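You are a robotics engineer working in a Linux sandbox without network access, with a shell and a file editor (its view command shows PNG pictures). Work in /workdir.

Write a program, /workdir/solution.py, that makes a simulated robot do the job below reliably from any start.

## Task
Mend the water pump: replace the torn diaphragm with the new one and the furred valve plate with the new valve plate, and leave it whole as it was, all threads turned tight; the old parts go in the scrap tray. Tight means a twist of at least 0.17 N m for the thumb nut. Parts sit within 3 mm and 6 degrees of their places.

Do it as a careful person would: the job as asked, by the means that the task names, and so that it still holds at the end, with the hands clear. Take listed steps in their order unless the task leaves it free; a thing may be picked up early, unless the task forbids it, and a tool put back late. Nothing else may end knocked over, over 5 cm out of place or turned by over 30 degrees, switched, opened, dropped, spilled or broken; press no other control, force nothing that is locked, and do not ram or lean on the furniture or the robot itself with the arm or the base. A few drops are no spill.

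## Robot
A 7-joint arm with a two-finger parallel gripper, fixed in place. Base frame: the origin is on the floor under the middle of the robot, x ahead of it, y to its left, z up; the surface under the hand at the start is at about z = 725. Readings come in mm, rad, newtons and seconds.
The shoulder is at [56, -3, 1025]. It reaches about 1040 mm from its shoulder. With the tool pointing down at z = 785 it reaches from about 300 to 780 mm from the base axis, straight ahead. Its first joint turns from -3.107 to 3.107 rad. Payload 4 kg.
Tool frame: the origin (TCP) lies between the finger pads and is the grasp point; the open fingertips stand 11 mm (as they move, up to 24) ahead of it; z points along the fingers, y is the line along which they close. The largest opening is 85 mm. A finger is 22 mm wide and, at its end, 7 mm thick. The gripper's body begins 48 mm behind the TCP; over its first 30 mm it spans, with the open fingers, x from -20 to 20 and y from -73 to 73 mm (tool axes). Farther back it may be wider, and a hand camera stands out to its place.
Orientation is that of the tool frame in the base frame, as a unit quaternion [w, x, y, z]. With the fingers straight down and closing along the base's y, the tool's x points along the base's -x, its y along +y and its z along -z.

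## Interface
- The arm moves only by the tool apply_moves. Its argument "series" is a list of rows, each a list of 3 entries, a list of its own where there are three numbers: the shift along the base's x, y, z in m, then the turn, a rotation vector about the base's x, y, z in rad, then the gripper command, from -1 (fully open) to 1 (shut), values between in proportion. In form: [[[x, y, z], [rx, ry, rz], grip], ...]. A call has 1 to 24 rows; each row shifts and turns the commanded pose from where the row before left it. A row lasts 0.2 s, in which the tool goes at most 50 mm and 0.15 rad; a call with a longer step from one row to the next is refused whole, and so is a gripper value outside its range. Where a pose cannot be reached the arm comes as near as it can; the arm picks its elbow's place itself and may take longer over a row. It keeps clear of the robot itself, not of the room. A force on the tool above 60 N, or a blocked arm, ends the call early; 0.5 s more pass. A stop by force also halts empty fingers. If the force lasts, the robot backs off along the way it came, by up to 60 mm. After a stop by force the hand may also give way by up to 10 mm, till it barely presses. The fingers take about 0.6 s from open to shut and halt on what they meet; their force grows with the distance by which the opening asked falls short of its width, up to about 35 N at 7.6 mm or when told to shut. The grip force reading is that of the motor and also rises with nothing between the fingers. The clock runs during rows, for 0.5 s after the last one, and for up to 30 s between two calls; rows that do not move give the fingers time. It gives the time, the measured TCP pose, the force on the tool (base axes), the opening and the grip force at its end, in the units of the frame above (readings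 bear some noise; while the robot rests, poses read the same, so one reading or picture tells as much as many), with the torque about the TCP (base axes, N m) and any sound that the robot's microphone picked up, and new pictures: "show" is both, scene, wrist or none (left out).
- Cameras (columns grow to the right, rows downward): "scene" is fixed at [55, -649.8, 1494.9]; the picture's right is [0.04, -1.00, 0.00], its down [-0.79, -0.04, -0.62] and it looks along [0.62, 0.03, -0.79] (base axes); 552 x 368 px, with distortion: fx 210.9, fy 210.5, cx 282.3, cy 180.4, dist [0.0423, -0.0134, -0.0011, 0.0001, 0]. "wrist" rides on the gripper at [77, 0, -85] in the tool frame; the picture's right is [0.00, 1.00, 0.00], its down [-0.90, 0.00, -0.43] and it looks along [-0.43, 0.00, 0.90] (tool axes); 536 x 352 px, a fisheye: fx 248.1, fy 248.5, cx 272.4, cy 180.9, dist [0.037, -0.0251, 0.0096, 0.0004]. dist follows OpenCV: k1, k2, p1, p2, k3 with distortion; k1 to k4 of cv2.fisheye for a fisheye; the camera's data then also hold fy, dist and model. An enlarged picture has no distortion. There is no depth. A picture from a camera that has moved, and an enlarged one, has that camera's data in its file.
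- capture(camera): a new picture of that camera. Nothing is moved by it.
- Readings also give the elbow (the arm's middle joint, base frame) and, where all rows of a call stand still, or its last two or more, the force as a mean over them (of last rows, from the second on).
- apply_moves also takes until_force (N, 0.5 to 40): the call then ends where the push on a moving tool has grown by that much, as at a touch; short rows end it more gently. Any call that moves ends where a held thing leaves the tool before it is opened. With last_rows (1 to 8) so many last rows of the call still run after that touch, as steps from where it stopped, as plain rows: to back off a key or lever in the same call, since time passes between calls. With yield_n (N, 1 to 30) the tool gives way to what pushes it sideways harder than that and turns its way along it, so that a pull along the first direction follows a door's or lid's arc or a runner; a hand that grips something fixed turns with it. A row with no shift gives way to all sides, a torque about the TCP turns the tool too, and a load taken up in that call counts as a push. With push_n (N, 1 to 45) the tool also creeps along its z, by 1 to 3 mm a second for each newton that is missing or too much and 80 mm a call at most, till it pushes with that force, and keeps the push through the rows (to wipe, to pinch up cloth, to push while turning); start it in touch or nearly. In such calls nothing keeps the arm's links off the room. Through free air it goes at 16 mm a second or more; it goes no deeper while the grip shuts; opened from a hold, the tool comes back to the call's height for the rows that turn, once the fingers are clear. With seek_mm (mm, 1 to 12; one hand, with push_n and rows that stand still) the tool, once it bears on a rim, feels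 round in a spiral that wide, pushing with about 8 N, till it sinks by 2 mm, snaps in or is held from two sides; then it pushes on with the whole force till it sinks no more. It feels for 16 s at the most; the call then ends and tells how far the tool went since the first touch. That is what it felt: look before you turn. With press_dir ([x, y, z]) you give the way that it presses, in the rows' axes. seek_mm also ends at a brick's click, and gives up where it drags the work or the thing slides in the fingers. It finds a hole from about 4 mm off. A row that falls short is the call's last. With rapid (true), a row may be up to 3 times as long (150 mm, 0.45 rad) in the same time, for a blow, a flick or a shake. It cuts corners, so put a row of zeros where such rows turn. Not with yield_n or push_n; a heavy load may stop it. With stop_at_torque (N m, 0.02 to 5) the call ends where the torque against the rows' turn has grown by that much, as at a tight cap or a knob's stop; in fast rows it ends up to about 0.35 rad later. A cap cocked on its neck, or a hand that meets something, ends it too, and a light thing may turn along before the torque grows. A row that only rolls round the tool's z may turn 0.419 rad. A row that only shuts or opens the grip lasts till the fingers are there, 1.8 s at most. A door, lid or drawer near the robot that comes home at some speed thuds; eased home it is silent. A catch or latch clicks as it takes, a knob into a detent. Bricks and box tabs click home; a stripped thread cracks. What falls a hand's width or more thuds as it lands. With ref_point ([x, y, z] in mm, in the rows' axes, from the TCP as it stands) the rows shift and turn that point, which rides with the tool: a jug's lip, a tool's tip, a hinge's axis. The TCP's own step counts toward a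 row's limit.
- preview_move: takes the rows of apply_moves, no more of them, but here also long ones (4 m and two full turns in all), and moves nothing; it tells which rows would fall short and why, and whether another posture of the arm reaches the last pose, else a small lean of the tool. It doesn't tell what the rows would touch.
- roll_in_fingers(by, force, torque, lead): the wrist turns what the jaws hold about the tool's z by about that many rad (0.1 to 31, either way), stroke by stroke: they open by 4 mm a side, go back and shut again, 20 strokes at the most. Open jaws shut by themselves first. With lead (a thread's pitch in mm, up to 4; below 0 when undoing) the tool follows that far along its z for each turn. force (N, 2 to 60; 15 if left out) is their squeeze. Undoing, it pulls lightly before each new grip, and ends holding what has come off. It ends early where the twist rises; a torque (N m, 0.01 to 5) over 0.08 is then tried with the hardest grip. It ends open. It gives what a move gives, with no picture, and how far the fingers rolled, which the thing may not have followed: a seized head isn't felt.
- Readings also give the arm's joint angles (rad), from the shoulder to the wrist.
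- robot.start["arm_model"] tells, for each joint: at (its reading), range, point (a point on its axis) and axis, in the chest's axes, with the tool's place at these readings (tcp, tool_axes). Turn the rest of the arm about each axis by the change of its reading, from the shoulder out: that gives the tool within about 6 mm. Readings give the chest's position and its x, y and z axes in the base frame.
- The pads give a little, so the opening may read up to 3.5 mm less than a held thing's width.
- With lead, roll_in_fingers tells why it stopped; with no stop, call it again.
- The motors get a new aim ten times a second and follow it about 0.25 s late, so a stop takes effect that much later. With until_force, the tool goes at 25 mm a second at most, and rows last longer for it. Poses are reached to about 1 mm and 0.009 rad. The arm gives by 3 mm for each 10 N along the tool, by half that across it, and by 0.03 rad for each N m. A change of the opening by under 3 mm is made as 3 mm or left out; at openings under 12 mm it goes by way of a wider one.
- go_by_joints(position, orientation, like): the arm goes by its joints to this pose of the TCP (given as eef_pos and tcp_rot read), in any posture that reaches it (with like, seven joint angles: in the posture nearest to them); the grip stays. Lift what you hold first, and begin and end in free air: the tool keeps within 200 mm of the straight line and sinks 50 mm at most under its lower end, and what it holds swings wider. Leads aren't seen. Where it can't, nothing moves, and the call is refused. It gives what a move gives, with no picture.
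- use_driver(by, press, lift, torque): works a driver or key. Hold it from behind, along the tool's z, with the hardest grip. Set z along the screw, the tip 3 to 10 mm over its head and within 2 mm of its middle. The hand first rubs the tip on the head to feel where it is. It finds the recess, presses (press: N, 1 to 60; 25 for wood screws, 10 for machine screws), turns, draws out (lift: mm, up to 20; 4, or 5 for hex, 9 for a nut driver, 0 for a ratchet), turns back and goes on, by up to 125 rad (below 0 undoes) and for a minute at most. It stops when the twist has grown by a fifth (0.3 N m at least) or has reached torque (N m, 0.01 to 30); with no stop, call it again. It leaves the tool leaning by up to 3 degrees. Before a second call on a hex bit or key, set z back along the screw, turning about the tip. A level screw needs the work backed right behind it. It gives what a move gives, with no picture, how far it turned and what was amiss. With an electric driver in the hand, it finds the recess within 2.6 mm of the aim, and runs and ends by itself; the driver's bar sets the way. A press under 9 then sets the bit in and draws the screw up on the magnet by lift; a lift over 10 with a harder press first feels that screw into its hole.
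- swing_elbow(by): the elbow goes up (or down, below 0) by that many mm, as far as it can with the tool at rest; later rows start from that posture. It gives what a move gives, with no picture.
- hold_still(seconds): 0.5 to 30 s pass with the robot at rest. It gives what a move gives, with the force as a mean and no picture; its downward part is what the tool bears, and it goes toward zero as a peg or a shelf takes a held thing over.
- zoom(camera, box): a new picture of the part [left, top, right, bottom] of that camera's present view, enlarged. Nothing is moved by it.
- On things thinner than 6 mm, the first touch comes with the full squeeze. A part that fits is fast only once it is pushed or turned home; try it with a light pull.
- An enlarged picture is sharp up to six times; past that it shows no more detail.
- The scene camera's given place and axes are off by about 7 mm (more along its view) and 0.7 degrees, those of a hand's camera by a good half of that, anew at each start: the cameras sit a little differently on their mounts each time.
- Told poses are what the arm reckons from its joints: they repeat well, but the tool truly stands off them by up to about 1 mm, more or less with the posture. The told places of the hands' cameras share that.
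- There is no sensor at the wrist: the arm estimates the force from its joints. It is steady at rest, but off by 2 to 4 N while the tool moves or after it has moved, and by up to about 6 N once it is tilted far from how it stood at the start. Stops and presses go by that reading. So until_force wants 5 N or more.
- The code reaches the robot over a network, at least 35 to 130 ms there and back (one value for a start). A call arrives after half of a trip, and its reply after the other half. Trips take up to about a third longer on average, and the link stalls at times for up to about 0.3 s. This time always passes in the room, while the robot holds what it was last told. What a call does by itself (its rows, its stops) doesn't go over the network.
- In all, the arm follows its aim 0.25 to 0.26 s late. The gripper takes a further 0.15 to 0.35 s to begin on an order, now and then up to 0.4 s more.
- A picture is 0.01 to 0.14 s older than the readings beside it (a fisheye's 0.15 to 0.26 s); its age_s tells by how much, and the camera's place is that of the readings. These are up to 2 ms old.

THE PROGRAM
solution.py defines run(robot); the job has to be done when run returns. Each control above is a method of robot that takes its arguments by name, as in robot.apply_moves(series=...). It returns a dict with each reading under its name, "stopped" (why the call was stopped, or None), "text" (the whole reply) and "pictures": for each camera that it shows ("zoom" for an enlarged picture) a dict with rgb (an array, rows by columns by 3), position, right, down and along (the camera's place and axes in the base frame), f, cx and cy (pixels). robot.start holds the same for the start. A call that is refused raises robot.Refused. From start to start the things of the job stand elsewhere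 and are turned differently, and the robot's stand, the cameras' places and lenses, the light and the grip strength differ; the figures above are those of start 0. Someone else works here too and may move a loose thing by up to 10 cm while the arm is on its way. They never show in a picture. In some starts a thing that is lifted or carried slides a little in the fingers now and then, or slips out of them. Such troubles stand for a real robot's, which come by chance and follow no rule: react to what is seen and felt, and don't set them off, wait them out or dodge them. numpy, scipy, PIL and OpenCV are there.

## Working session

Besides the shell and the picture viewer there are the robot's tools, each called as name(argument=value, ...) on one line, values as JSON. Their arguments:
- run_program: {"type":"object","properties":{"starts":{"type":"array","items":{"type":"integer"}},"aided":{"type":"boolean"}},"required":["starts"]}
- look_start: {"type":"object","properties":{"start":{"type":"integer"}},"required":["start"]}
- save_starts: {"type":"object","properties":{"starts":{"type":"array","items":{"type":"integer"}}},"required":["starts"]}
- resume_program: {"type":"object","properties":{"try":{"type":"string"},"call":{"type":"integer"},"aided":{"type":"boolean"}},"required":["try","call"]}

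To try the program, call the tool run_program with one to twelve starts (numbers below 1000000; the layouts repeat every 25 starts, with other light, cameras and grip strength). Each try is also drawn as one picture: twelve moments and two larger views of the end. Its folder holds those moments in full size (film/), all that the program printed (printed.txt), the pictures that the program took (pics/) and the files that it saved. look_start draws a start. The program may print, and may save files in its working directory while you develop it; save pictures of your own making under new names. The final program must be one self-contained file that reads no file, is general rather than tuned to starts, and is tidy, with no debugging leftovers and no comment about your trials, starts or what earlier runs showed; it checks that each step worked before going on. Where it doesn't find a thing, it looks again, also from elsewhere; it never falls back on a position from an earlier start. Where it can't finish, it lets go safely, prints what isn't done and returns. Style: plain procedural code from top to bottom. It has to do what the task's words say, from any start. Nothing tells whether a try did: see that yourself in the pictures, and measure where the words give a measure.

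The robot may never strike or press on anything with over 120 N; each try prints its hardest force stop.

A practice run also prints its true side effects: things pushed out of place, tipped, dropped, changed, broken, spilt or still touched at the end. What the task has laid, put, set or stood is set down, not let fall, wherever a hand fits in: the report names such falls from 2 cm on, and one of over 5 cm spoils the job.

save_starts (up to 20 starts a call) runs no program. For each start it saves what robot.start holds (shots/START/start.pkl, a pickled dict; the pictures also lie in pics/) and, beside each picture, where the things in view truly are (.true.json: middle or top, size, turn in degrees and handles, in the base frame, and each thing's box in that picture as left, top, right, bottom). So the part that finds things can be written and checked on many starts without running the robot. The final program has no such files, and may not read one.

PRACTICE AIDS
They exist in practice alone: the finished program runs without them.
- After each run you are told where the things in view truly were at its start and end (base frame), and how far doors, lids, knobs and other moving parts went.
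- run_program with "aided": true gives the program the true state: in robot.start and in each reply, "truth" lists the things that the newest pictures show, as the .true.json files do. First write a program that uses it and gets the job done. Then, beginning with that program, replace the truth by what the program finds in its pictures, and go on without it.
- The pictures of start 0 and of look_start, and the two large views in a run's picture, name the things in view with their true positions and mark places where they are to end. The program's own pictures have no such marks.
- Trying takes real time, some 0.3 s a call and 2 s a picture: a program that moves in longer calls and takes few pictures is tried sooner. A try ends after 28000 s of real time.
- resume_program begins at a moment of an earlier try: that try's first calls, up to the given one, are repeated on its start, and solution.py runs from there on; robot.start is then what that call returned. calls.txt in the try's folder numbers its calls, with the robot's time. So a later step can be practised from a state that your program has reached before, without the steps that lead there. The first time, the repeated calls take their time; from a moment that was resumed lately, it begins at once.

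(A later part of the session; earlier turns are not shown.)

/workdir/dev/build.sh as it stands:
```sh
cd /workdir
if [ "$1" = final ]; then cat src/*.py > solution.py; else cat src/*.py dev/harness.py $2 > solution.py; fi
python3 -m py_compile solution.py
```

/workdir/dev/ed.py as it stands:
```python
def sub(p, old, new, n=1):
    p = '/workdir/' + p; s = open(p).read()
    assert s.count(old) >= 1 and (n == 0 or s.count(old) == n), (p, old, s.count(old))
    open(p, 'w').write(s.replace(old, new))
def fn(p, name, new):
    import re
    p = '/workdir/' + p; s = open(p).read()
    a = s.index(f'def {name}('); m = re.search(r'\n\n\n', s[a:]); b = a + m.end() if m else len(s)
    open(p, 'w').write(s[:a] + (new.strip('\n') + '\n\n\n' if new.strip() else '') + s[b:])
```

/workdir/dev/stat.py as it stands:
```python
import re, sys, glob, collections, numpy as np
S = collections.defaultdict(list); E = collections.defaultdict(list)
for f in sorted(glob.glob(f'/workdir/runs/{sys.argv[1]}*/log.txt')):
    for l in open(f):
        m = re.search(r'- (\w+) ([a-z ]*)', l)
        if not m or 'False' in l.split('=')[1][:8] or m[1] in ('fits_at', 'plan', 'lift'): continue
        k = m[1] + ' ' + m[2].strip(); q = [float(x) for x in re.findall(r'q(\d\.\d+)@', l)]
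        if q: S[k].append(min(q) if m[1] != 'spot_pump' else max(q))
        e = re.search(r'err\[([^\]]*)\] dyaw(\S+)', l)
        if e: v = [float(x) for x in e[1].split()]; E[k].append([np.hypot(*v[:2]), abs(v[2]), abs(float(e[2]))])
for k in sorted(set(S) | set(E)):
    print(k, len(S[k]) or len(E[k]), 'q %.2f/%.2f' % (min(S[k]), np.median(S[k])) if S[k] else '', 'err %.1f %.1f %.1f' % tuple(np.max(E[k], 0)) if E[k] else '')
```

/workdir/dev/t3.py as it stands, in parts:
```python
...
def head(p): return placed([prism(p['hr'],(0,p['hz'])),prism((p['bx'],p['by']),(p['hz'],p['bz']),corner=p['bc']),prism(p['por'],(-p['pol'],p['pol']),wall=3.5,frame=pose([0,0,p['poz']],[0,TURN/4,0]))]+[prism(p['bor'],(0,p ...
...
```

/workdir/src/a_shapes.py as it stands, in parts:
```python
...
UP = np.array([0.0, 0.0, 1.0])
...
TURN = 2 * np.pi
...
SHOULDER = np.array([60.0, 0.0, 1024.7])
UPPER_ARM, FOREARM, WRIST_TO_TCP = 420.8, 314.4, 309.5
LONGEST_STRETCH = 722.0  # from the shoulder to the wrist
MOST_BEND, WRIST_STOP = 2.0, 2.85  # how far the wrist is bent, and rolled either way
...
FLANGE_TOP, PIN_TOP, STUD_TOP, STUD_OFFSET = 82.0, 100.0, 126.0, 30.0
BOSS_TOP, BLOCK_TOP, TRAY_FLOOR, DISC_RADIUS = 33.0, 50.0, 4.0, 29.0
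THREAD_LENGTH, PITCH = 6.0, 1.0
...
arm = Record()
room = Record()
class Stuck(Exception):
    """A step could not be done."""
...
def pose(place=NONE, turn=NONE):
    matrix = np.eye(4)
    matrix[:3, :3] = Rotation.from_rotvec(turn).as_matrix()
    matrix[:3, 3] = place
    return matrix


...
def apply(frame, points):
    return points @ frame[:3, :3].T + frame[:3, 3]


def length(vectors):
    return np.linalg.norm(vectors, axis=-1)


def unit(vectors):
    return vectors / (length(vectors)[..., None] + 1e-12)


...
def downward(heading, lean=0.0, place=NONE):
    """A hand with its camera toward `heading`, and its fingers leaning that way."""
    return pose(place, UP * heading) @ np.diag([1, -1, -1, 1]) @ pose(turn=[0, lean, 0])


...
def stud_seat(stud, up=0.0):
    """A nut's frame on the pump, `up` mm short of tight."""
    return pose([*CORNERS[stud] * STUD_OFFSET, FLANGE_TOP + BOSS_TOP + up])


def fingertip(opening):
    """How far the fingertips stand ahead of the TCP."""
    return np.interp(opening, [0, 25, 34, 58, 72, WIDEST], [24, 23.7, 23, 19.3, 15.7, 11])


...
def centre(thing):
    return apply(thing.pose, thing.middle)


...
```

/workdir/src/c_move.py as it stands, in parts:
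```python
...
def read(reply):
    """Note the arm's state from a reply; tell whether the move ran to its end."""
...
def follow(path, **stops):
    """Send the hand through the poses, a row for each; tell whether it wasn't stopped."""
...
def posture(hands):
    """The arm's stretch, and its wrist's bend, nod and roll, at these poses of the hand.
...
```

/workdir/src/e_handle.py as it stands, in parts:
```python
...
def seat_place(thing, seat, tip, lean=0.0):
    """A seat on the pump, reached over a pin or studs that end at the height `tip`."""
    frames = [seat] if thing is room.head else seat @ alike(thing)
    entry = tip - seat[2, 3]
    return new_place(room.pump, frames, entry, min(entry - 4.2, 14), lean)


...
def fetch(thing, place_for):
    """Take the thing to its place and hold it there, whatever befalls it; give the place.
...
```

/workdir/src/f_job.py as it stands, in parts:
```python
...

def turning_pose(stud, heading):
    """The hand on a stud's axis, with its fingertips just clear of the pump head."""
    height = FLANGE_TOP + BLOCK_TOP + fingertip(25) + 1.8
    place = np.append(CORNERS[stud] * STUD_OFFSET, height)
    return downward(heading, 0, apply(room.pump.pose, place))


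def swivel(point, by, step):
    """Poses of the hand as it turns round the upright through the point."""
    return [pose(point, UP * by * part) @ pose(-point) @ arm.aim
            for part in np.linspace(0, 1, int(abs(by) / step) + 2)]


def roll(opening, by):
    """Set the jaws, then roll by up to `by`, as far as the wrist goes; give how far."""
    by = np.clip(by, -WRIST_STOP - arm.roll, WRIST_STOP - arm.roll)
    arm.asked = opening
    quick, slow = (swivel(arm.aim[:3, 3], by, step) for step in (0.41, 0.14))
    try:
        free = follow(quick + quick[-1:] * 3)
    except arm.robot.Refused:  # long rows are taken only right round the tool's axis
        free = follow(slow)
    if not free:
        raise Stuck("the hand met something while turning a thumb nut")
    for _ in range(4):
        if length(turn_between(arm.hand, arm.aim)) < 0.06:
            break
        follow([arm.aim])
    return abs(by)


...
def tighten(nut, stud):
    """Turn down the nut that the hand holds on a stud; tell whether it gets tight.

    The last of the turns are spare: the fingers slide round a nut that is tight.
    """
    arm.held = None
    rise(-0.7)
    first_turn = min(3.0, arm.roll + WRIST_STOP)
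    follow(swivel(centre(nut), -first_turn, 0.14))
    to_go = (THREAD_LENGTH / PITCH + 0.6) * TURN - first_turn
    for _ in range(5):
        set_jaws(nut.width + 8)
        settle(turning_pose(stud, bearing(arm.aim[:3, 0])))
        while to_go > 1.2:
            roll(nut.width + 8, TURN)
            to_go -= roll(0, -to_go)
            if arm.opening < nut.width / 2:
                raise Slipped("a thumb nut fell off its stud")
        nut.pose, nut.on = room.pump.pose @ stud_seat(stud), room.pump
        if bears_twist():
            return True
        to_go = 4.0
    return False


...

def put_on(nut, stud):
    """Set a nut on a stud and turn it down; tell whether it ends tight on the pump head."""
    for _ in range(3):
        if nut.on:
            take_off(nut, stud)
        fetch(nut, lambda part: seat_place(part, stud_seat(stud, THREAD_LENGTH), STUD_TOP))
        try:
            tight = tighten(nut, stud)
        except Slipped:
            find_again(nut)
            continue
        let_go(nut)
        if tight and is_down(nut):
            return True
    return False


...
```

```bash
cd /workdir && cp -r src /tmp/src_024 && cat > /tmp/e.py <<'EOF'
exec(open('/workdir/dev/ed.py').read())
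sub('src/a_shapes.py', 'LONGEST_STRETCH = 722.0', 'LONGEST_STRETCH = 733.0')
fn('src/f_job.py', 'turning_pose', '''def turning_pose(stud, heading):
    """The hand on a stud's axis, with its fingertips just clear of the pump head.

    It leans a little where the arm would else not reach.
    """
    tips = apply(room.pump.pose @ stud_seat(stud), UP * (BLOCK_TOP - BOSS_TOP + 1.8))
    axis = unit(np.cross(tips - SHOULDER, UP))
    for lean in np.arange(0, 0.1, 0.005):
        hand = pose(tips + UP * 22 * lean, axis * lean) @ downward(heading, 0, UP * fingertip(25))
        if posture(hand).stretch < LONGEST_STRETCH - 8:
            return hand
    raise Stuck("a thumb nut's stud is out of reach")
''')
fn('src/f_job.py', 'swivel', '''def swivel(point, turn, step):
    """Poses of the hand as it makes the turn round the point."""
    return [pose(point, turn * part) @ pose(-point) @ arm.aim
            for part in np.linspace(0, 1, int(length(turn) / step) + 2)]
''')
sub('src/f_job.py', '(swivel(arm.aim[:3, 3], by, step) for step in (0.41, 0.14))', '(swivel(arm.aim[:3, 3], -by * arm.aim[:3, 2], step) for step in (0.41, 0.14))')
sub('src/f_job.py', '''    first_turn = min(3.0, arm.roll + WRIST_STOP)
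    follow(swivel(centre(nut), -first_turn, 0.14))
''', '''    first_turn = min(3.0, arm.roll + WRIST_STOP)
    path = swivel(centre(nut), -UP * first_turn, 0.14)
    if posture(np.array(path)).stretch.max() < LONGEST_STRETCH:
        follow(path)
''')
sub('src/f_job.py', '''def put_on(nut, stud):''', '''def stud_place(nut, stud):
    """The start of a stud's thread; the hand may lean there only if it is far out."""
    upright = downward(0, 0, turning_pose(stud, 0)[:3, 3])
    lean = 0.1 if posture(upright).stretch > LONGEST_STRETCH - 14 else 0
    return seat_place(nut, stud_seat(stud, THREAD_LENGTH), STUD_TOP, lean)


def put_on(nut, stud):''')
sub('src/f_job.py', 'fetch(nut, lambda part: seat_place(part, stud_seat(stud, THREAD_LENGTH), STUD_TOP))', 'fetch(nut, lambda part: stud_place(part, stud))')
EOF
python3 /tmp/e.py; sed -n 1,45p src/f_job.py; cat dev/x_short.py; cat dev/t7.py
```

```text
# --------------------------------------------------------------- thumb nuts

def turning_pose(stud, heading):
    """The hand on a stud's axis, with its fingertips just clear of the pump head.

    It leans a little where the arm would else not reach.
    """
    tips = apply(room.pump.pose @ stud_seat(stud), UP * (BLOCK_TOP - BOSS_TOP + 1.8))
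    axis = unit(np.cross(tips - SHOULDER, UP))
    for lean in np.arange(0, 0.1, 0.005):
        hand = pose(tips + UP * 22 * lean, axis * lean) @ downward(heading, 0, UP * fingertip(25))
        if posture(hand).stretch < LONGEST_STRETCH - 8:
            return hand
    raise Stuck("a thumb nut's stud is out of reach")


def swivel(point, turn, step):
    """Poses of the hand as it makes the turn round the point."""
    return [pose(point, turn * part) @ pose(-point) @ arm.aim
            for part in np.linspace(0, 1, int(length(turn) / step) + 2)]


def roll(opening, by):
    """Set the jaws, then roll by up to `by`, as far as the wrist goes; give how far."""
    by = np.clip(by, -WRIST_STOP - arm.roll, WRIST_STOP - arm.roll)
    arm.asked = opening
    quick, slow = (swivel(arm.aim[:3, 3], -by * arm.aim[:3, 2], step) for step in (0.41, 0.14))
    try:
        free = follow(quick + quick[-1:] * 3)
    except arm.robot.Refused:  # long rows are taken only right round the tool's axis
        free = follow(slow)
    if not free:
        raise Stuck("the hand met something while turning a thumb nut")
    for _ in range(4):
        if length(turn_between(arm.hand, arm.aim)) < 0.06:
            break
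        follow([arm.aim])
    return abs(by)


def unscrew(nut, stud):
    """Turn a nut off its stud, and end holding it: it comes free only in the last stroke."""
    heading = bearing(centre(nut) - SHOULDER) - 2.4
    for _ in range(4):
        travel(shifted(turning_pose(stud, heading), UP * 22), nut.width + 12)
def take_off(nut, stud):
    a, b = room.things[7:9]
    move(a, tray_place); move(b, tray_place)
    raise Stuck('short test')
exec(open('/workdir/dev/off.py').read())
class Fake: pass
_way_down = way_down
def way_down(th):
    p = _way_down(th)
    if not p: raise Stuck('x')
    return p
def scene(s):
    r = Fake(); r.start = pickle.load(open(f'/workdir/shots/{s}/start.pkl', 'rb')); begin(r)
    run = [x for x in RUNS if '008' in x and int(x.split('start')[1]) % 25 == s][0]
    tr = {t['name']: t for n in ('start_scene', 'survey0', 'survey1', 'survey2') for t in pickle.load(open(f'{run}/{n}.tru', 'rb'))}
    put(room.pump, pumppose(run)); t = tr['scrap']; room.tray.pose = pose(np.array(t['top']) - 4 * UP, UP * np.radians(t['yaw']))
    m = cv2.imread(f'/workdir/runs/012_start{50 + s}/map.png'); room.space = m[..., 0] / 2.; room.top = m[..., 1] > 0; room.cells = grid(room.pump.pose[:3, 3], 550, CELL)
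    pts = room.cells[m[..., 2] > 0]; c = pts.mean(0); u = np.linalg.svd(pts - c, full_matrices=False)[2][1]; u *= np.sign(u @ U)
    room.furniture.append(prism((20, 220), (0, 300), (20, 0), corner=0.5, frame=pose(c - 26 * u, UP * bearing(u)) @ pose(turn=[0, 0.44, 0])))
def drop_at(thing, xy, slope, heading):
    turn = pose(turn=UP * heading) @ pose(turn=[slope, 0, 0]) @ pose(-thing.middle)
    for z in np.arange(725, 760, 0.25):
        f = pose([*xy, z]) @ turn
        if distance(obstacles(thing), apply(f, thing.skin)).min() > 0: return f
if __name__ == '__main__':
    rng = np.random.default_rng(int(sys.argv[1])); kind, slope = sys.argv[2], float(sys.argv[3])
    for s in range(12):
        scene(s); out = []
        th = room.nuts[0] if kind == 'nut' else new_disc('d', 10, None); th.on = None
        while len(out) < 5:
            xy = room.pump.pose[:2, 3] + rng.normal(0, 130, 2); k = np.unravel_index(length(room.cells[..., :2] - xy).argmin(), room.top.shape)
            f = drop_at(th, xy, slope, rng.uniform(0, TURN)) if room.top[k] else None
            if f is None: continue
            th.pose = f; t0 = time.time()
            try:
                pl = way_down(th); c = plan(th, pl); out.append(f'{np.degrees(tilt(pl.frames[0])):.0f}:{180 - np.degrees(tilt(f @ c.grasp)):.0f}>{180 - np.degrees(tilt(c.goal @ c.grasp)):.0f}{"E" * int(abs(c.grasp[2, 1]) > .5)} {time.time() - t0:.0f}s')
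            except Stuck: out.append(f'STUCK u{(centre(th) - centre(room.pump)) @ U:.0f} v{(centre(th) - centre(room.pump)) @ V:.0f} {time.time() - t0:.0f}s')
        print(s, ' | '.join(out), flush=True)
```

```bash
cd /workdir && cat > /tmp/e.py <<'EOF'
exec(open('/workdir/dev/ed.py').read())
sub('src/f_job.py', '''    first_turn = min(3.0, arm.roll + WRIST_STOP)
    path = swivel(centre(nut), -UP * first_turn, 0.14)
    if posture(np.array(path)).stretch.max() < LONGEST_STRETCH:
        follow(path)
    to_go = (THREAD_LENGTH / PITCH + 0.6) * TURN - first_turn
''', '''    to_go, first_turn = (THREAD_LENGTH / PITCH + 0.6) * TURN, min(3.0, arm.roll + WRIST_STOP)
    path = swivel(centre(nut), -UP * first_turn, 0.14)
    if posture(np.array(path)).stretch.max() < LONGEST_STRETCH and follow(path):
        to_go -= first_turn
''')
EOF
python3 /tmp/e.py; sed -n '/^def tighten/,/^# ---/p' src/f_job.py; echo 'LONGEST_STRETCH = 716.0' > dev/x_stretch.py; sh dev/build.sh dev dev/x_stretch.py; awk 'length > 100' src/*.py
```

```text
def tighten(nut, stud):
    """Turn down the nut that the hand holds on a stud; tell whether it gets tight.

    The last of the turns are spare: the fingers slide round a nut that is tight.
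    """
    arm.held = None
    rise(-0.7)
    to_go, first_turn = (THREAD_LENGTH / PITCH + 0.6) * TURN, min(3.0, arm.roll + WRIST_STOP)
    path = swivel(centre(nut), -UP * first_turn, 0.14)
    if posture(np.array(path)).stretch.max() < LONGEST_STRETCH and follow(path):
        to_go -= first_turn
    for _ in range(5):
        set_jaws(nut.width + 8)
        settle(turning_pose(stud, bearing(arm.aim[:3, 0])))
        while to_go > 1.2:
            roll(nut.width + 8, TURN)
            to_go -= roll(0, -to_go)
            if arm.opening < nut.width / 2:
                raise Slipped("a thumb nut fell off its stud")
        nut.pose, nut.on = room.pump.pose @ stud_seat(stud), room.pump
        if bears_twist():
            return True
        to_go = 4.0
    return False


def is_down(nut):
    """Whether the nut is seen to bear on the pump head, from here or from elsewhere."""
    for aside in (np.pi, 1.7, -1.7, None):
        top = apply(room.pump.pose, UP * STUD_TOP)
        view = close_view(top, 70)
        if refresh(room.pump, view):
            fit = best_fit(view, nut.shape, [shifted(nut.pose, UP * up) for up in range(8)], 0,
                           (0.3, 0.3, 3, 0.01, 0.01, 0), solids_of(others(nut)))
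            if fit.share > nut.sure - 0.1 and abs(fit.pose[2, 3] - nut.pose[2, 3]) < 2:
                return True
        if aside is not None:
            look_at(top, aside, 110, 170)
    return False


def stud_place(nut, stud):
    """The start of a stud's thread; the hand may lean there only if it is far out."""
    upright = downward(0, 0, turning_pose(stud, 0)[:3, 3])
    lean = 0.1 if posture(upright).stretch > LONGEST_STRETCH - 14 else 0
    return seat_place(nut, stud_seat(stud, THREAD_LENGTH), STUD_TOP, lean)


def put_on(nut, stud):
    """Set a nut on a stud and turn it down; tell whether it ends tight on the pump head."""
    for _ in range(3):
        if nut.on:
            take_off(nut, stud)
        fetch(nut, lambda part: stud_place(part, stud))
        try:
            tight = tighten(nut, stud)
        except Slipped:
            find_again(nut)
            continue
        let_go(nut)
        if tight and is_down(nut):
            return True
    return False


# ------------------------------------------------------------------ the job
```

run_program(starts=[130,155,180], aided=true)

```text
start 130: the program ran to its end; ended at 1393 s after 501 calls; force stops 0; side effects: none; picture: runs/025_start130/film.png
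truly, at the start (base frame, mm): new diaphragm middle [274.0, -629.0, 730.0], turned 30.0 degrees; new valve plate middle [429.0, -728.0, 731.0], turned -124.0 degrees; pump head middle [400.0, -569.0, 832.0], turned -135.0 degrees; thumb nut middle [400.0, -527.0, 852.0], turned -135.0 degrees; thumb nut middle [442.0, -569.0, 852.0], turned -135.0 degrees; thumb nut middle [357.0, -569.0, 852.0], turned -135.0 degrees; thumb nut middle [400.0, -612.0, 852.0], turned -135.0 degrees; scrap top [187.0, -781.0, 729.0], turned -135.0 degrees; pump motor middle [400.0, -569.0, 788.0], turned -135.0 degrees
truly, at the end (base frame, mm): pump head middle [400.0, -568.0, 832.0], turned -135.0 degrees; thumb nut middle [442.0, -568.0, 852.0], turned -22.0 degrees; thumb nut middle [400.0, -611.0, 852.0], turned -50.0 degrees; torn diaphragm middle [199.0, -793.0, 734.0], turned -164.0 degrees; furred valve plate middle [152.0, -745.0, 735.0], turned -165.0 degrees; scrap top [187.0, -781.0, 729.0], turned -135.0 degrees; scrap tray middle [187.0, -781.0, 739.0], turned -135.0 degrees; pump motor middle [400.0, -569.0, 788.0], turned -135.0 degrees
The pump is mended.

start 155: the program ran to its end; ended at 1474 s after 578 calls; force stops 0; side effects: none; picture: runs/025_start155/film.png
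truly, at the start (base frame, mm): new diaphragm middle [274.0, -629.0, 730.0], turned 30.0 degrees; new valve plate middle [429.0, -728.0, 731.0], turned -124.0 degrees; pump head middle [400.0, -569.0, 832.0], turned -135.0 degrees; thumb nut middle [400.0, -527.0, 852.0], turned -135.0 degrees; thumb nut middle [442.0, -569.0, 852.0], turned -135.0 degrees; thumb nut middle [357.0, -569.0, 852.0], turned -135.0 degrees; thumb nut middle [400.0, -612.0, 852.0], turned -135.0 degrees; scrap top [187.0, -781.0, 729.0], turned -135.0 degrees; pump motor middle [400.0, -569.0, 788.0], turned -135.0 degrees
truly, at the end (base frame, mm): pump head middle [399.0, -570.0, 832.0], turned -135.0 degrees; thumb nut middle [399.0, -527.0, 852.0], turned -34.0 degrees; thumb nut middle [442.0, -569.0, 852.0], turned -38.0 degrees; thumb nut middle [357.0, -569.0, 852.0], turned -16.0 degrees; thumb nut middle [399.0, -612.0, 852.0], turned -49.0 degrees; torn diaphragm middle [198.0, -794.0, 734.0], turned -165.0 degrees; furred valve plate middle [152.0, -747.0, 735.0], turned -165.0 degrees; scrap top [187.0, -782.0, 729.0], turned -135.0 degrees; scrap tray middle [187.0, -782.0, 739.0], turned -135.0 degrees; pump motor middle [399.0, -569.0, 788.0], turned -135.0 degrees
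The pump is mended.

start 180: the program ran to its end; ended at 1394 s after 533 calls; force stops 0; side effects: none; picture: runs/025_start180/film.png
truly, at the start (base frame, mm): new diaphragm middle [274.0, -629.0, 730.0], turned 30.0 degrees; new valve plate middle [429.0, -728.0, 731.0], turned -124.0 degrees; pump head middle [400.0, -569.0, 832.0], turned -135.0 degrees; thumb nut middle [400.0, -527.0, 852.0], turned -135.0 degrees; thumb nut middle [442.0, -569.0, 852.0], turned -135.0 degrees; thumb nut middle [357.0, -569.0, 852.0], turned -135.0 degrees; thumb nut middle [400.0, -612.0, 852.0], turned -135.0 degrees; scrap top [187.0, -781.0, 729.0], turned -135.0 degrees; pump motor middle [400.0, -569.0, 788.0], turned -135.0 degrees
truly, at the end (base frame, mm): pump head middle [400.0, -568.0, 832.0], turned -135.0 degrees; thumb nut middle [400.0, -526.0, 852.0], turned -44.0 degrees; thumb nut middle [442.0, -569.0, 852.0], turned -19.0 degrees; thumb nut middle [400.0, -611.0, 852.0], turned -22.0 degrees; torn diaphragm middle [199.0, -793.0, 734.0], turned -158.0 degrees; furred valve plate middle [153.0, -746.0, 735.0], turned -165.0 degrees; scrap top [187.0, -781.0, 729.0], turned -135.0 degrees; scrap tray middle [187.0, -781.0, 739.0], turned -135.0 degrees; pump motor middle [400.0, -568.0, 788.0], turned -135.0 degrees
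The pump is mended.
```

```bash
cd /workdir; python3 dev/stat.py 025; for s in 130 155 180; do echo == $s; grep -E '!|RAISED|lower thumb|bears_twist' runs/025_start$s/log.txt | cut -c1-210; done; grep -E 'STROKES' runs/025_start155/log.txt | cut -c1-420
```

```text
== 130
   189 #76     - lower thumb nut   = True at[ 535.4 -455.6  738.3] tilt0 err[-0.6 -0.6  0.3] dyaw0.0 truetilt0 hand[ 534.7 -455.   762.4] lean1 j7=-0.23/0.09 w=24.9 F[-0.7,0.8,-0.6]z762.4 
   325 #114    - lower thumb nut   = True at[ 368.6 -393.6  737.5] tilt0 err[-0.4 -0.6 -0.5] dyaw0.0 truetilt1 hand[ 368.5 -393.   761.4] lean1 j7=-0.31/0.05 w=24.1 F[0.8,0.7,0.1]z761.4 7s
   463 #151    - lower thumb nut   = True at[ 483.5 -389.   738.2] tilt0 err[-0.5 -1.   0.2] dyaw0.0 truetilt0 hand[ 483.4 -389.   761.6] lean0 j7=-0.36/-0.03 w=24.9 F[0.2,0.8,-0.6]z761.6 
   597 #190    - lower thumb nut   = True at[ 229.1 -518.8  737.7] tilt0 err[-0.9  0.2 -0.3] dyaw0.0 truetilt0 hand[ 229.  -518.6  761.5] lean0 j7=-0.31/-0.03 w=24.4 F[0.3,0.1,-0.8]z761.5 7s
   805 #335   - lower thumb nut   = True at[ 398.5 -525.9  857.4] tilt0 err[-0.5  0.1 -0.6] dyaw0.0 truetilt0 hand[ 398.6 -526.5  881.6] lean1 j7=-0.19/-0.04 w=24.9 F[2.2,0.5,0.1]z881.6 9s
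   923 #358   - bears_twist = True 0.017 [(852.0, -42.0)]  23s
   953 #382   - lower thumb nut   = True at[ 398.6 -611.   857.7] tilt0 err[-0.4  0.  -0.3] dyaw0.0 truetilt0 hand[ 398.7 -610.8  881.8] lean4 j7=0.18/0.01 w=24.9  7s
  1081 #403   - bears_twist = True 0.035 [(852.0, -51.0)]  27s
  1109 #425   - lower thumb nut   = True at[ 441.2 -568.7  858. ] tilt0 err[-0.8  0.3 -0. ] dyaw0.0 truetilt0 hand[ 441.3 -568.8  882.7] lean5 j7=0.07/-0.07 w=24.9 F[0.2,0.8,-0.5]z882.7 12s
  1233 #445   - bears_twist = True 0.0 [(852.0, -22.0)]  33s
  1259 #465   - lower thumb nut   = True at[ 356.5 -568.7  858.2] tilt0 err[-0.5  0.3  0.2] dyaw0.0 truetilt0 hand[ 356.4 -568.7  881.7] lean1 j7=0.24/0.05 w=24.9 F[1.6,0.8,0.0]z881.7 10s
  1380 #491   - bears_twist = True 0.017 [(852.0, -28.0)]  31s
== 155
   189 #78     - lower thumb nut   = True at[ 533.  -453.   739.1] tilt0 err[-1.  -1.   1.1] dyaw0.0 truetilt1 hand[ 533.1 -453.   762.7] lean0 j7=-0.25/0.07 w=24.8 F[-1.1,0.7,0.8]z762.7 
   326 #117    - lower thumb nut   = True at[ 368.6 -394.8  740. ] tilt0 err[ 0.6 -0.8  2. ] dyaw0.0 truetilt3 hand[ 368.7 -394.6  764. ] lean2 j7=-0.13/0.07 w=24.4 F[-1.5,0.6,0.8]z764.0 8s
   462 #157    - lower thumb nut   = True at[ 481.  -388.1  738.9] tilt0 err[-1.  -1.1  0.9] dyaw0.0 truetilt1 hand[ 481.1 -387.9  762.4] lean1 j7=-0.30/-0.01 w=24.8 F[-0.2,0.6,0.9]z762.4 8s
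   595 #197    - lower thumb nut   = True at[ 228.6 -521.8  739.1] tilt0 err[-0.4 -0.8  1.1] dyaw0.0 truetilt0 hand[ 228.6 -522.2  762.5] lean0 j7=-0.46/-0.03 w=24.8 F[-0.8,0.4,1.4]z762.5 6s
   826 #364   - lower thumb nut   = False at[ 399.2 -527.2  879.2] tilt0 err[-0.8 -0.2  0.2] dyaw0.0 truetilt1 hand[ 399.7 -528.   903.4] lean0 j7=-0.27/-0.05 w=24.4 F[-1.7,1.3,0.3]z886.6 F[-1.4,1.4,-0.1]z886.4
   837 #375   - lower thumb nut   = True at[ 397.9 -526.7  859.3] tilt0 err[-1.1  0.3  1.3] dyaw0.0 truetilt0 hand[ 398.1 -527.2  883.1] lean1 j7=-0.28/-0.05 w=24.0 F[0.0,1.1,1.4]z883.1 12s
   953 #397   - bears_twist = True 0.017 [(852.0, -34.0)]  25s
  1002 #430    - lower thumb nut   = True at[ 534.  -452.6  738. ] tilt0 err[ 0.  -0.6 -0. ] dyaw0.0 truetilt5 hand[ 528.1 -452.8  769.8] lean30 j7=1.52/1.67 w=24.0 F[-0.5,0.7,-0.4]z769.8 11s
  1027 #452   - lower thumb nut   = True at[ 398.9 -611.8  860.3] tilt0 err[-0.1 -0.8  2.3] dyaw0.0 truetilt0 hand[ 398.4 -610.9  882.9] lean6 j7=0.21/0.02 w=24.8 F[-0.2,-0.1,2.2]z882.9 7s
  1150 #475   - bears_twist = True 0.035 [(852.0, -49.0)]  28s
  1179 #498   - lower thumb nut   = True at[ 441.  -568.9  859.7] tilt0 err[-1.   0.1  1.7] dyaw0.0 truetilt0 hand[ 441.  -568.8  883.6] lean4 j7=0.08/-0.07 w=24.4 F[-1.1,0.1,2.3]z883.6 15s
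  1300 #519   - bears_twist = True 0.017 [(852.0, -38.0)]  29s
  1326 #541   - lower thumb nut   = True at[ 356.1 -569.7  859.8] tilt0 err[-0.9 -0.7  1.8] dyaw0.0 truetilt0 hand[ 356.4 -570.1  883.6] lean0 j7=0.15/0.04 w=24.8 F[0.9,-0.6,1.2]z883.6 10s
  1438 #563   - bears_twist = False 0.593 [(852.0, -15.0)]  16s
  1462 #568   - bears_twist = True 0.035 [(852.0, -16.0)]  23s
== 180
   189 #82     - lower thumb nut   = True at[ 536.5 -454.3  738. ] tilt0 err[-0.5 -0.3 -0. ] dyaw0.0 truetilt0 hand[ 536.1 -453.9  762.1] lean0 j7=-0.22/0.07 w=24.8 F[-0.6,-0.1,1.1]z762.1 7s
   324 #117    - lower thumb nut   = True at[ 368.9 -393.8  737.9] tilt0 err[-0.1  0.2 -0.1] dyaw0.0 truetilt2 hand[ 370.3 -394.7  762.5] lean3 j7=-0.32/0.03 w=24.8 F[0.1,0.1,1.3]z762.5 
   461 #156    - lower thumb nut   = True at[ 482.  -388.4  737.7] tilt0 err[-0.   0.6 -0.3] dyaw0.0 truetilt0 hand[ 482.2 -388.7  761.2] lean0 j7=-0.34/-0.04 w=24.8 F[0.0,0.0,2.1]z761.2 
   593 #195    - lower thumb nut   = True at[ 229.6 -521.5  738. ] tilt0 err[-0.4 -0.5  0. ] dyaw0.0 truetilt1 hand[ 229.5 -522.1  761.9] lean1 j7=-0.38/-0.02 w=24.3 F[-1.4,0.8,2.7]z761.9 
   810 #363   - lower thumb nut   = True at[ 399.3 -525.8  858. ] tilt0 err[-0.7  0.2  0. ] dyaw0.0 truetilt0 hand[ 399.9 -526.7  882.2] lean0 j7=-0.26/-0.05 w=24.8 F[-0.2,-0.9,0.2]z882.2 13s
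   931 #389   - bears_twist = True 0.035 [(852.0, -44.0)]  28s
   960 #413   - lower thumb nut   = True at[ 399.4 -610.4  858.1] tilt0 err[-0.6  0.6  0.1] dyaw0.0 truetilt0 hand[ 399.8 -611.1  882.3] lean4 j7=0.15/0.01 w=24.8  8s
  1079 #434   - bears_twist = True 0.035 [(852.0, -22.0)]  32s
  1107 #457   - lower thumb nut   = True at[ 441.9 -568.   858.1] tilt0 err[-0.1  1.   0.1] dyaw0.0 truetilt0 hand[ 441.8 -568.   882.1] lean5 j7=0.04/-0.07 w=24.8 F[0.1,-1.0,1.5]z882.1 9s
  1235 #480   - bears_twist = True 0.017 [(852.0, -19.0)]  30s
  1260 #501   - lower thumb nut   = True at[ 356.6 -567.7  857.9] tilt0 err[-0.4  0.3 -0.1] dyaw0.0 truetilt0 hand[ 356.8 -568.1  882.1] lean1 j7=0.18/0.04 w=24.8 F[-2.9,-0.5,2.2]z882.1 11s
  1382 #523   - bears_twist = True 0.017 [(852.0, -23.0)]  24s
   178 #70   < unscrew thumb nut 0 =  at[ 399.  -528.   868.7] tilt0 err[-1.  -1.   0.7] dyaw0.0 truetilt0 STROKES 5.5(853,-180) 4.8(854,94) 4.8(855,8) 4.8(856,-79) 4.8(856,-163) 4.8(857,110) 4.8(858,27) 3.0(858,-159) 4.8(859,115)  196s
   311 #105  < unscrew thumb nut 1 =  at[ 398.9 -612.3  868.8] tilt0 err[-1.1 -1.3  1.8] dyaw0.0 truetilt3 STROKES 5.6(853,177) 5.2(854,111) 5.2(855,46) 5.2(856,-16) 5.2(857,-77) 5.2(857,-137) 5.3(858,164) 5.3(859,106)  198s
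   446 #145  < unscrew thumb nut 2 =  at[ 441.1 -570.   868.7] tilt0 err[-0.9 -1.   1.7] dyaw0.0 truetilt0 STROKES 5.6(853,-174) 5.3(854,128) 5.2(855,68) 5.2(856,8) 5.3(857,-50) 5.2(858,-110) 5.2(858,-169) 5.2(858,130)  173s
   581 #187  < unscrew thumb nut 3 =  at[ 356.6 -570.1  868.9] tilt0 err[-0.4 -1.1  0.9] dyaw0.0 truetilt0 STROKES 5.5(853,-177) 4.9(854,103) 5.0(855,29) 4.9(856,-52) 4.9(856,-130) 4.9(857,151) 5.0(858,75) 2.2(858,-156) 5.0(859,132)  229s
   953 #397  < tighten thumb nut 0 = True at[ 398.7 -528.   854. ] tilt0 err[-0.3 -1.   2. ] dyaw0.0 truetilt0 STROKES -5.2(857,-99) -4.8(856,-14) -4.8(856,69) -4.8(855,151) -4.8(854,-123) -4.8(853,-38) -4.8(853,46) -4.8(852,-34)  247s
  1150 #475  < tighten thumb nut 1 = True at[ 398.8 -611.7  853.8] tilt0 err[-1.2  0.3  1.8] dyaw0.0 truetilt0 STROKES -5.3(858,19) -5.3(857,73) -5.2(856,134) -5.2(855,-165) -5.2(854,-106) -5.2(853,-46) -5.3(853,15) -4.8(852,-49)  241s
  1300 #519  < tighten thumb nut 2 = True at[ 441.3 -569.7  854.1] tilt0 err[-0.7 -0.7  2.1] dyaw0.0 truetilt0 STROKES -5.3(858,36) -5.3(857,94) -5.3(856,152) -5.3(855,-151) -5.2(854,-91) -5.2(853,-31) -5.2(853,31) -4.7(852,-38)  250s
  1462 #568  < tighten thumb nut 3 = True at[ 356.2 -570.7  854. ] tilt0 err[-0.8 -1.7  2. ] dyaw0.0 truetilt0 STROKES -5.0(857,-93) -4.9(856,-13) -4.8(856,70) -4.9(855,147) -4.9(854,-132) -5.0(853,-57) -4.9(853,24) -4.1(852,-15) -4.0(852,-16)  270sTraceback (most recent call last):
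  File "/workdir/dev/stat.py", line 6, in <module>
    if not m or 'False' in l.split('=')[1][:8] or m[1] in ('fits_at', 'plan', 'lift'): continue
                           ~~~~~~~~~~~~^^^
IndexError: list index out of range
```

```bash
cd /workdir && grep -h -E 'feel_height|calibrate' runs/025_start*/log.txt runs/022_start155/log.txt | cut -c1-260; awk '$1>=953 && $1<=1030' runs/025_start155/log.txt | cut -c1-220
```

```text
    21 #11  - feel_height = True table 724.9 F[0.8,2.5,0.6]z880.8 F[0.1,1.0,1.3]z880.7 42s
    48 #29  - calibrate = True at[ 399.  -569.2  787.9] tilt0 err[-1.  -0.2 -0.1] dyaw-0.1 truetilt0 mount [ 3.4 -0.4 -0.1] [ 1.3 -2.1 -0.2] q0.77@15 q0.77@19 q0.80@22 q0.77@26 q0.76@29 18s
    21 #10  - feel_height = True table 726.3 F[-0.4,0.6,0.5]z881.9 F[-1.1,0.9,1.3]z882.1 42s
    47 #28  - calibrate = True at[ 398.8 -570.3  789.3] tilt0 err[-1.2 -1.3  1.3] dyaw-0.2 truetilt0 mount [ 1.7 -2.5  2.5] [-2.3  4.1 -1.2] q0.75@14 q0.77@18 q0.77@21 q0.74@25 q0.76@28 18s
    21 #10  - feel_height = True table 724.9 F[-1.5,1.8,3.9]z880.6 F[-0.4,0.8,2.7]z880.7 44s
    46 #28  - calibrate = True at[ 399.4 -569.   787.9] tilt0 err[-0.6 -0.  -0.1] dyaw-0.4 truetilt0 mount [7.5 0.1 3.9] [-3.1  3.  -0.1] q0.78@14 q0.78@18 q0.79@21 q0.77@25 q0.76@28 18s
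    22 #10  - feel_height = True table 726.1 F[-0.6,0.4,1.5]z881.9 F[-1.1,-0.2,1.1]z881.9 41s
    48 #28  - calibrate = True at[ 398.8 -570.3  789.1] tilt0 err[-1.2 -1.3  1.1] dyaw-0.0 truetilt0 mount [ 1.4 -2.6  2.6] [-2.6  5.3 -3. ] q0.75@14 q0.79@18 q0.78@21 q0.73@25 q0.75@28 21s
   953 #397   - bears_twist = True 0.017 [(852.0, -34.0)]  25s
   953 #397  < tighten thumb nut 0 = True at[ 398.7 -528.   854. ] tilt0 err[-0.3 -1.   2. ] dyaw0.0 truetilt0 STROKES -5.2(857,-99) -4.8(856,-14) -4.8(856,69) -4.8(855,151) -4.8(854,-123) -4.8(853,-38) -4.8(853,46) -4.8
   956 #400   - refresh pump  = True at[ 398.7 -569.7  789.3] tilt0 err[-0.3 -0.7  1.3] dyaw0.3 truetilt0  q0.67@400 
   956 #400  - is_down thumb nut = True at[ 398.4 -527.1  853.7] tilt0 err[-0.6 -0.1  1.7] dyaw0.0 truetilt0  q0.67@400 q0.67@400 
   956 #400 < put_on thumb nut 0 = True at[ 398.4 -527.1  853.7] tilt0 err[-0.6 -0.1  1.7] dyaw0.0 truetilt0   298s
   956 #400 > put_on thumb nut 1
   956 #400  - plan thumb nut slope0 lean 5>5 roll 0.1>0.0 goal[ 398.9 -611.9  847.4] 0s
   956 #400  > pick thumb nut 
   963 #403   - refresh thumb nut = False at[ 366.3 -395.2  738.8] tilt0 err[45.3 59.8  2.8] dyaw0.0 truetilt75  q0.09@403 
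   963 #403   > find_again thumb nut
   963 #403    > find thumb nut [ 366.3 -395.2  738.8] True
   967 #407     - fits_at thumb nut [ 323.8 -452.8  738.8] True = [fit0.65]  q0.36@407 .29 .65 
   971 #409      - refresh thumb nut = True at[ 320.8 -456.7  736.9] tilt75 err[-0.2 -1.7  0.9] dyaw0.0 truetilt75  q0.65@409 
   971 #409     - shows_from_nearer thumb nut = True at[ 320.8 -456.7  736.9] tilt75 err[-0.2 -1.7  0.9] dyaw0.0 truetilt75  q0.65@409 
   971 #409    < find thumb nut [ 366.3 -395.2  738.8] True =  at[ 320.8 -456.7  736.9] tilt75 err[-0.2 -1.7  0.9] dyaw0.0 truetilt75   8s
   971 #409   < find_again thumb nut =  at[ 320.8 -456.7  736.9] tilt75 err[-0.2 -1.7  0.9] dyaw0.0 truetilt75   8s
   971 #409  < pick thumb nut  = False at[ 320.8 -456.7  736.9] tilt75 err[-0.2 -1.7  0.9] dyaw0.0 truetilt75   14s
   971 #409  - plan thumb nut slope0 lean 30>45 roll 0.9>-2.1 goal[ 533.8 -452.8  726.3] 0s
   971 #409  > pick thumb nut 
   975 #411   - refresh thumb nut = True at[ 321.2 -455.5  737.1] tilt75 err[ 0.2 -0.5  1.1] dyaw0.0 truetilt75  q0.83@411 
   975 #411   - plan thumb nut slope0 lean 40>35 roll 0.7>-1.9 goal[ 533.8 -452.8  726.3] 0s
   985 #420   - take_hold thumb nut = True at[ 321.2 -455.5  737.1] tilt75 err[ 1.2 -0.5  1.1] dyaw0.0 truetilt75 hand[ 342.7 -440.2  751.9] lean40 j7=1.19/0.75 w=24.0 q0.76@420 q0.79@420 
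   986 #421   - lift thumb nut = True at[ 320.3 -455.   745. ] tilt76 err[ 0.3 -0.   1. ] dyaw0.0 truetilt75 hand[ 342.5 -440.4  760. ] lean40 j7=1.19/0.76 w=24.0  
   986 #421  < pick thumb nut  = True at[ 320.3 -455.   745. ] tilt76 err[ 0.3 -0.   1. ] dyaw0.0 truetilt75   13s
   986 #421  > set_aside thumb nut
   986 #421   - plan thumb nut slope0 lean 40>36 roll 0.8>-2.0 goal[ 533.8 -452.8  726.3] 0s
   986 #421   > bring thumb nut 
   992 #424    - check_hold thumb nut = True at[ 532.2 -452.6  755.3] tilt5 err[ 0.2 -0.6 -0.7] dyaw0.0 truetilt2  q0.80@424 
   992 #424    - plan thumb nut slope0 lean 36>31 roll -1.9>1.7 goal[ 533.8 -452.8  726.3] 0s
  1002 #430    - lower thumb nut   = True at[ 534.  -452.6  738. ] tilt0 err[ 0.  -0.6 -0. ] dyaw0.0 truetilt5 hand[ 528.1 -452.8  769.8] lean30 j7=1.52/1.67 w=24.0 F[-0.5,0.7,-0.4]z769.8 11s
  1002 #430   < bring thumb nut  = True at[ 534.  -452.6  738. ] tilt0 err[ 0.  -0.6 -0. ] dyaw0.0 truetilt5   19s
  1002 #430   > release thumb nut 
  1004 #433    - refresh thumb nut  = True at[ 532.4 -453.8  738.7] tilt0 err[-0.6 -0.8  1.7] dyaw0.0 truetilt0  q0.80@433 
  1004 #433   < release thumb nut  =  at[ 532.4 -453.8  738.7] tilt0 err[-0.6 -0.8  1.7] dyaw0.0 truetilt0   
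  1004 #433  < set_aside thumb nut =  at[ 532.4 -453.8  738.7] tilt0 err[-0.6 -0.8  1.7] dyaw0.0 truetilt0   22s
  1004 #433  - plan thumb nut slope0 lean 5>5 roll 0.0>0.0 goal[ 398.9 -611.9  847.4] 0s
  1004 #433  > pick thumb nut 
  1008 #435   - refresh thumb nut = True at[ 532.8 -453.5  738.6] tilt0 err[-0.2 -0.5  1.6] dyaw0.0 truetilt0  q0.74@435 
  1016 #444   - take_hold thumb nut = True at[ 532.8 -453.5  738.6] tilt0 err[-1.2 -0.5  0.6] dyaw0.0 truetilt0 hand[ 532.6 -452.7  761.7] lean5 j7=0.30/0.02 w=24.8 q0.72@444 q0.72@444 
  1018 #445   - lift thumb nut = True at[ 533.1 -452.9  747.6] tilt0 err[ 0.1 -0.9  1.6] dyaw0.0 truetilt0 hand[ 532.5 -452.5  770.5] lean5 j7=0.30/0.02 w=24.8  
  1018 #445  < pick thumb nut  = True at[ 533.1 -452.9  747.6] tilt0 err[ 0.1 -0.9  1.6] dyaw0.0 truetilt0   12s
  1018 #445  > bring thumb nut 
  1018 #445   - plan thumb nut slope0 lean 5>6 roll 0.0>0.0 goal[ 398.9 -611.9  847.4] 0s
  1022 #448   - refresh pump  = True at[ 398.6 -569.4  789.2] tilt0 err[-0.4 -0.4  1.2] dyaw0.2 truetilt0  q0.64@448 
  1022 #449   - check_hold thumb nut = True at[ 398.6 -611.6  879.5] tilt0 err[-0.4 -0.6  1.5] dyaw0.0 truetilt1  q0.75@449 
  1022 #449   - plan thumb nut slope0 lean 6>6 roll 0.0>0.0 goal[ 398.8 -611.7  847.3] 0s
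  1027 #452   - lower thumb nut   = True at[ 398.9 -611.8  860.3] tilt0 err[-0.1 -0.8  2.3] dyaw0.0 truetilt0 hand[ 398.4 -610.9  882.9] lean6 j7=0.21/0.02 w=24.8 F[-0.2,-0.1,2.2]z882.9 7s
  1027 #452  < bring thumb nut  = True at[ 398.9 -611.8  860.3] tilt0 err[-0.1 -0.8  2.3] dyaw0.0 truetilt0   14s
  1027 #452  > tighten thumb nut 1
```

```bash
cd /workdir && sh dev/build.sh dev && cat dev/stat.py
```

```text
import re, sys, glob, collections, numpy as np
S = collections.defaultdict(list); E = collections.defaultdict(list)
for f in sorted(glob.glob(f'/workdir/runs/{sys.argv[1]}*/log.txt')):
    for l in open(f):
        m = re.search(r'- (\w+) ([a-z ]*)', l)
        if not m or 'False' in l.split('=')[1][:8] or m[1] in ('fits_at', 'plan', 'lift'): continue
        k = m[1] + ' ' + m[2].strip(); q = [float(x) for x in re.findall(r'q(\d\.\d+)@', l)]
        if q: S[k].append(min(q) if m[1] != 'spot_pump' else max(q))
        e = re.search(r'err\[([^\]]*)\] dyaw(\S+)', l)
        if e: v = [float(x) for x in e[1].split()]; E[k].append([np.hypot(*v[:2]), abs(v[2]), abs(float(e[2]))])
for k in sorted(set(S) | set(E)):
    print(k, len(S[k]) or len(E[k]), 'q %.2f/%.2f' % (min(S[k]), np.median(S[k])) if S[k] else '', 'err %.1f %.1f %.1f' % tuple(np.max(E[k], 0)) if E[k] else '')
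```

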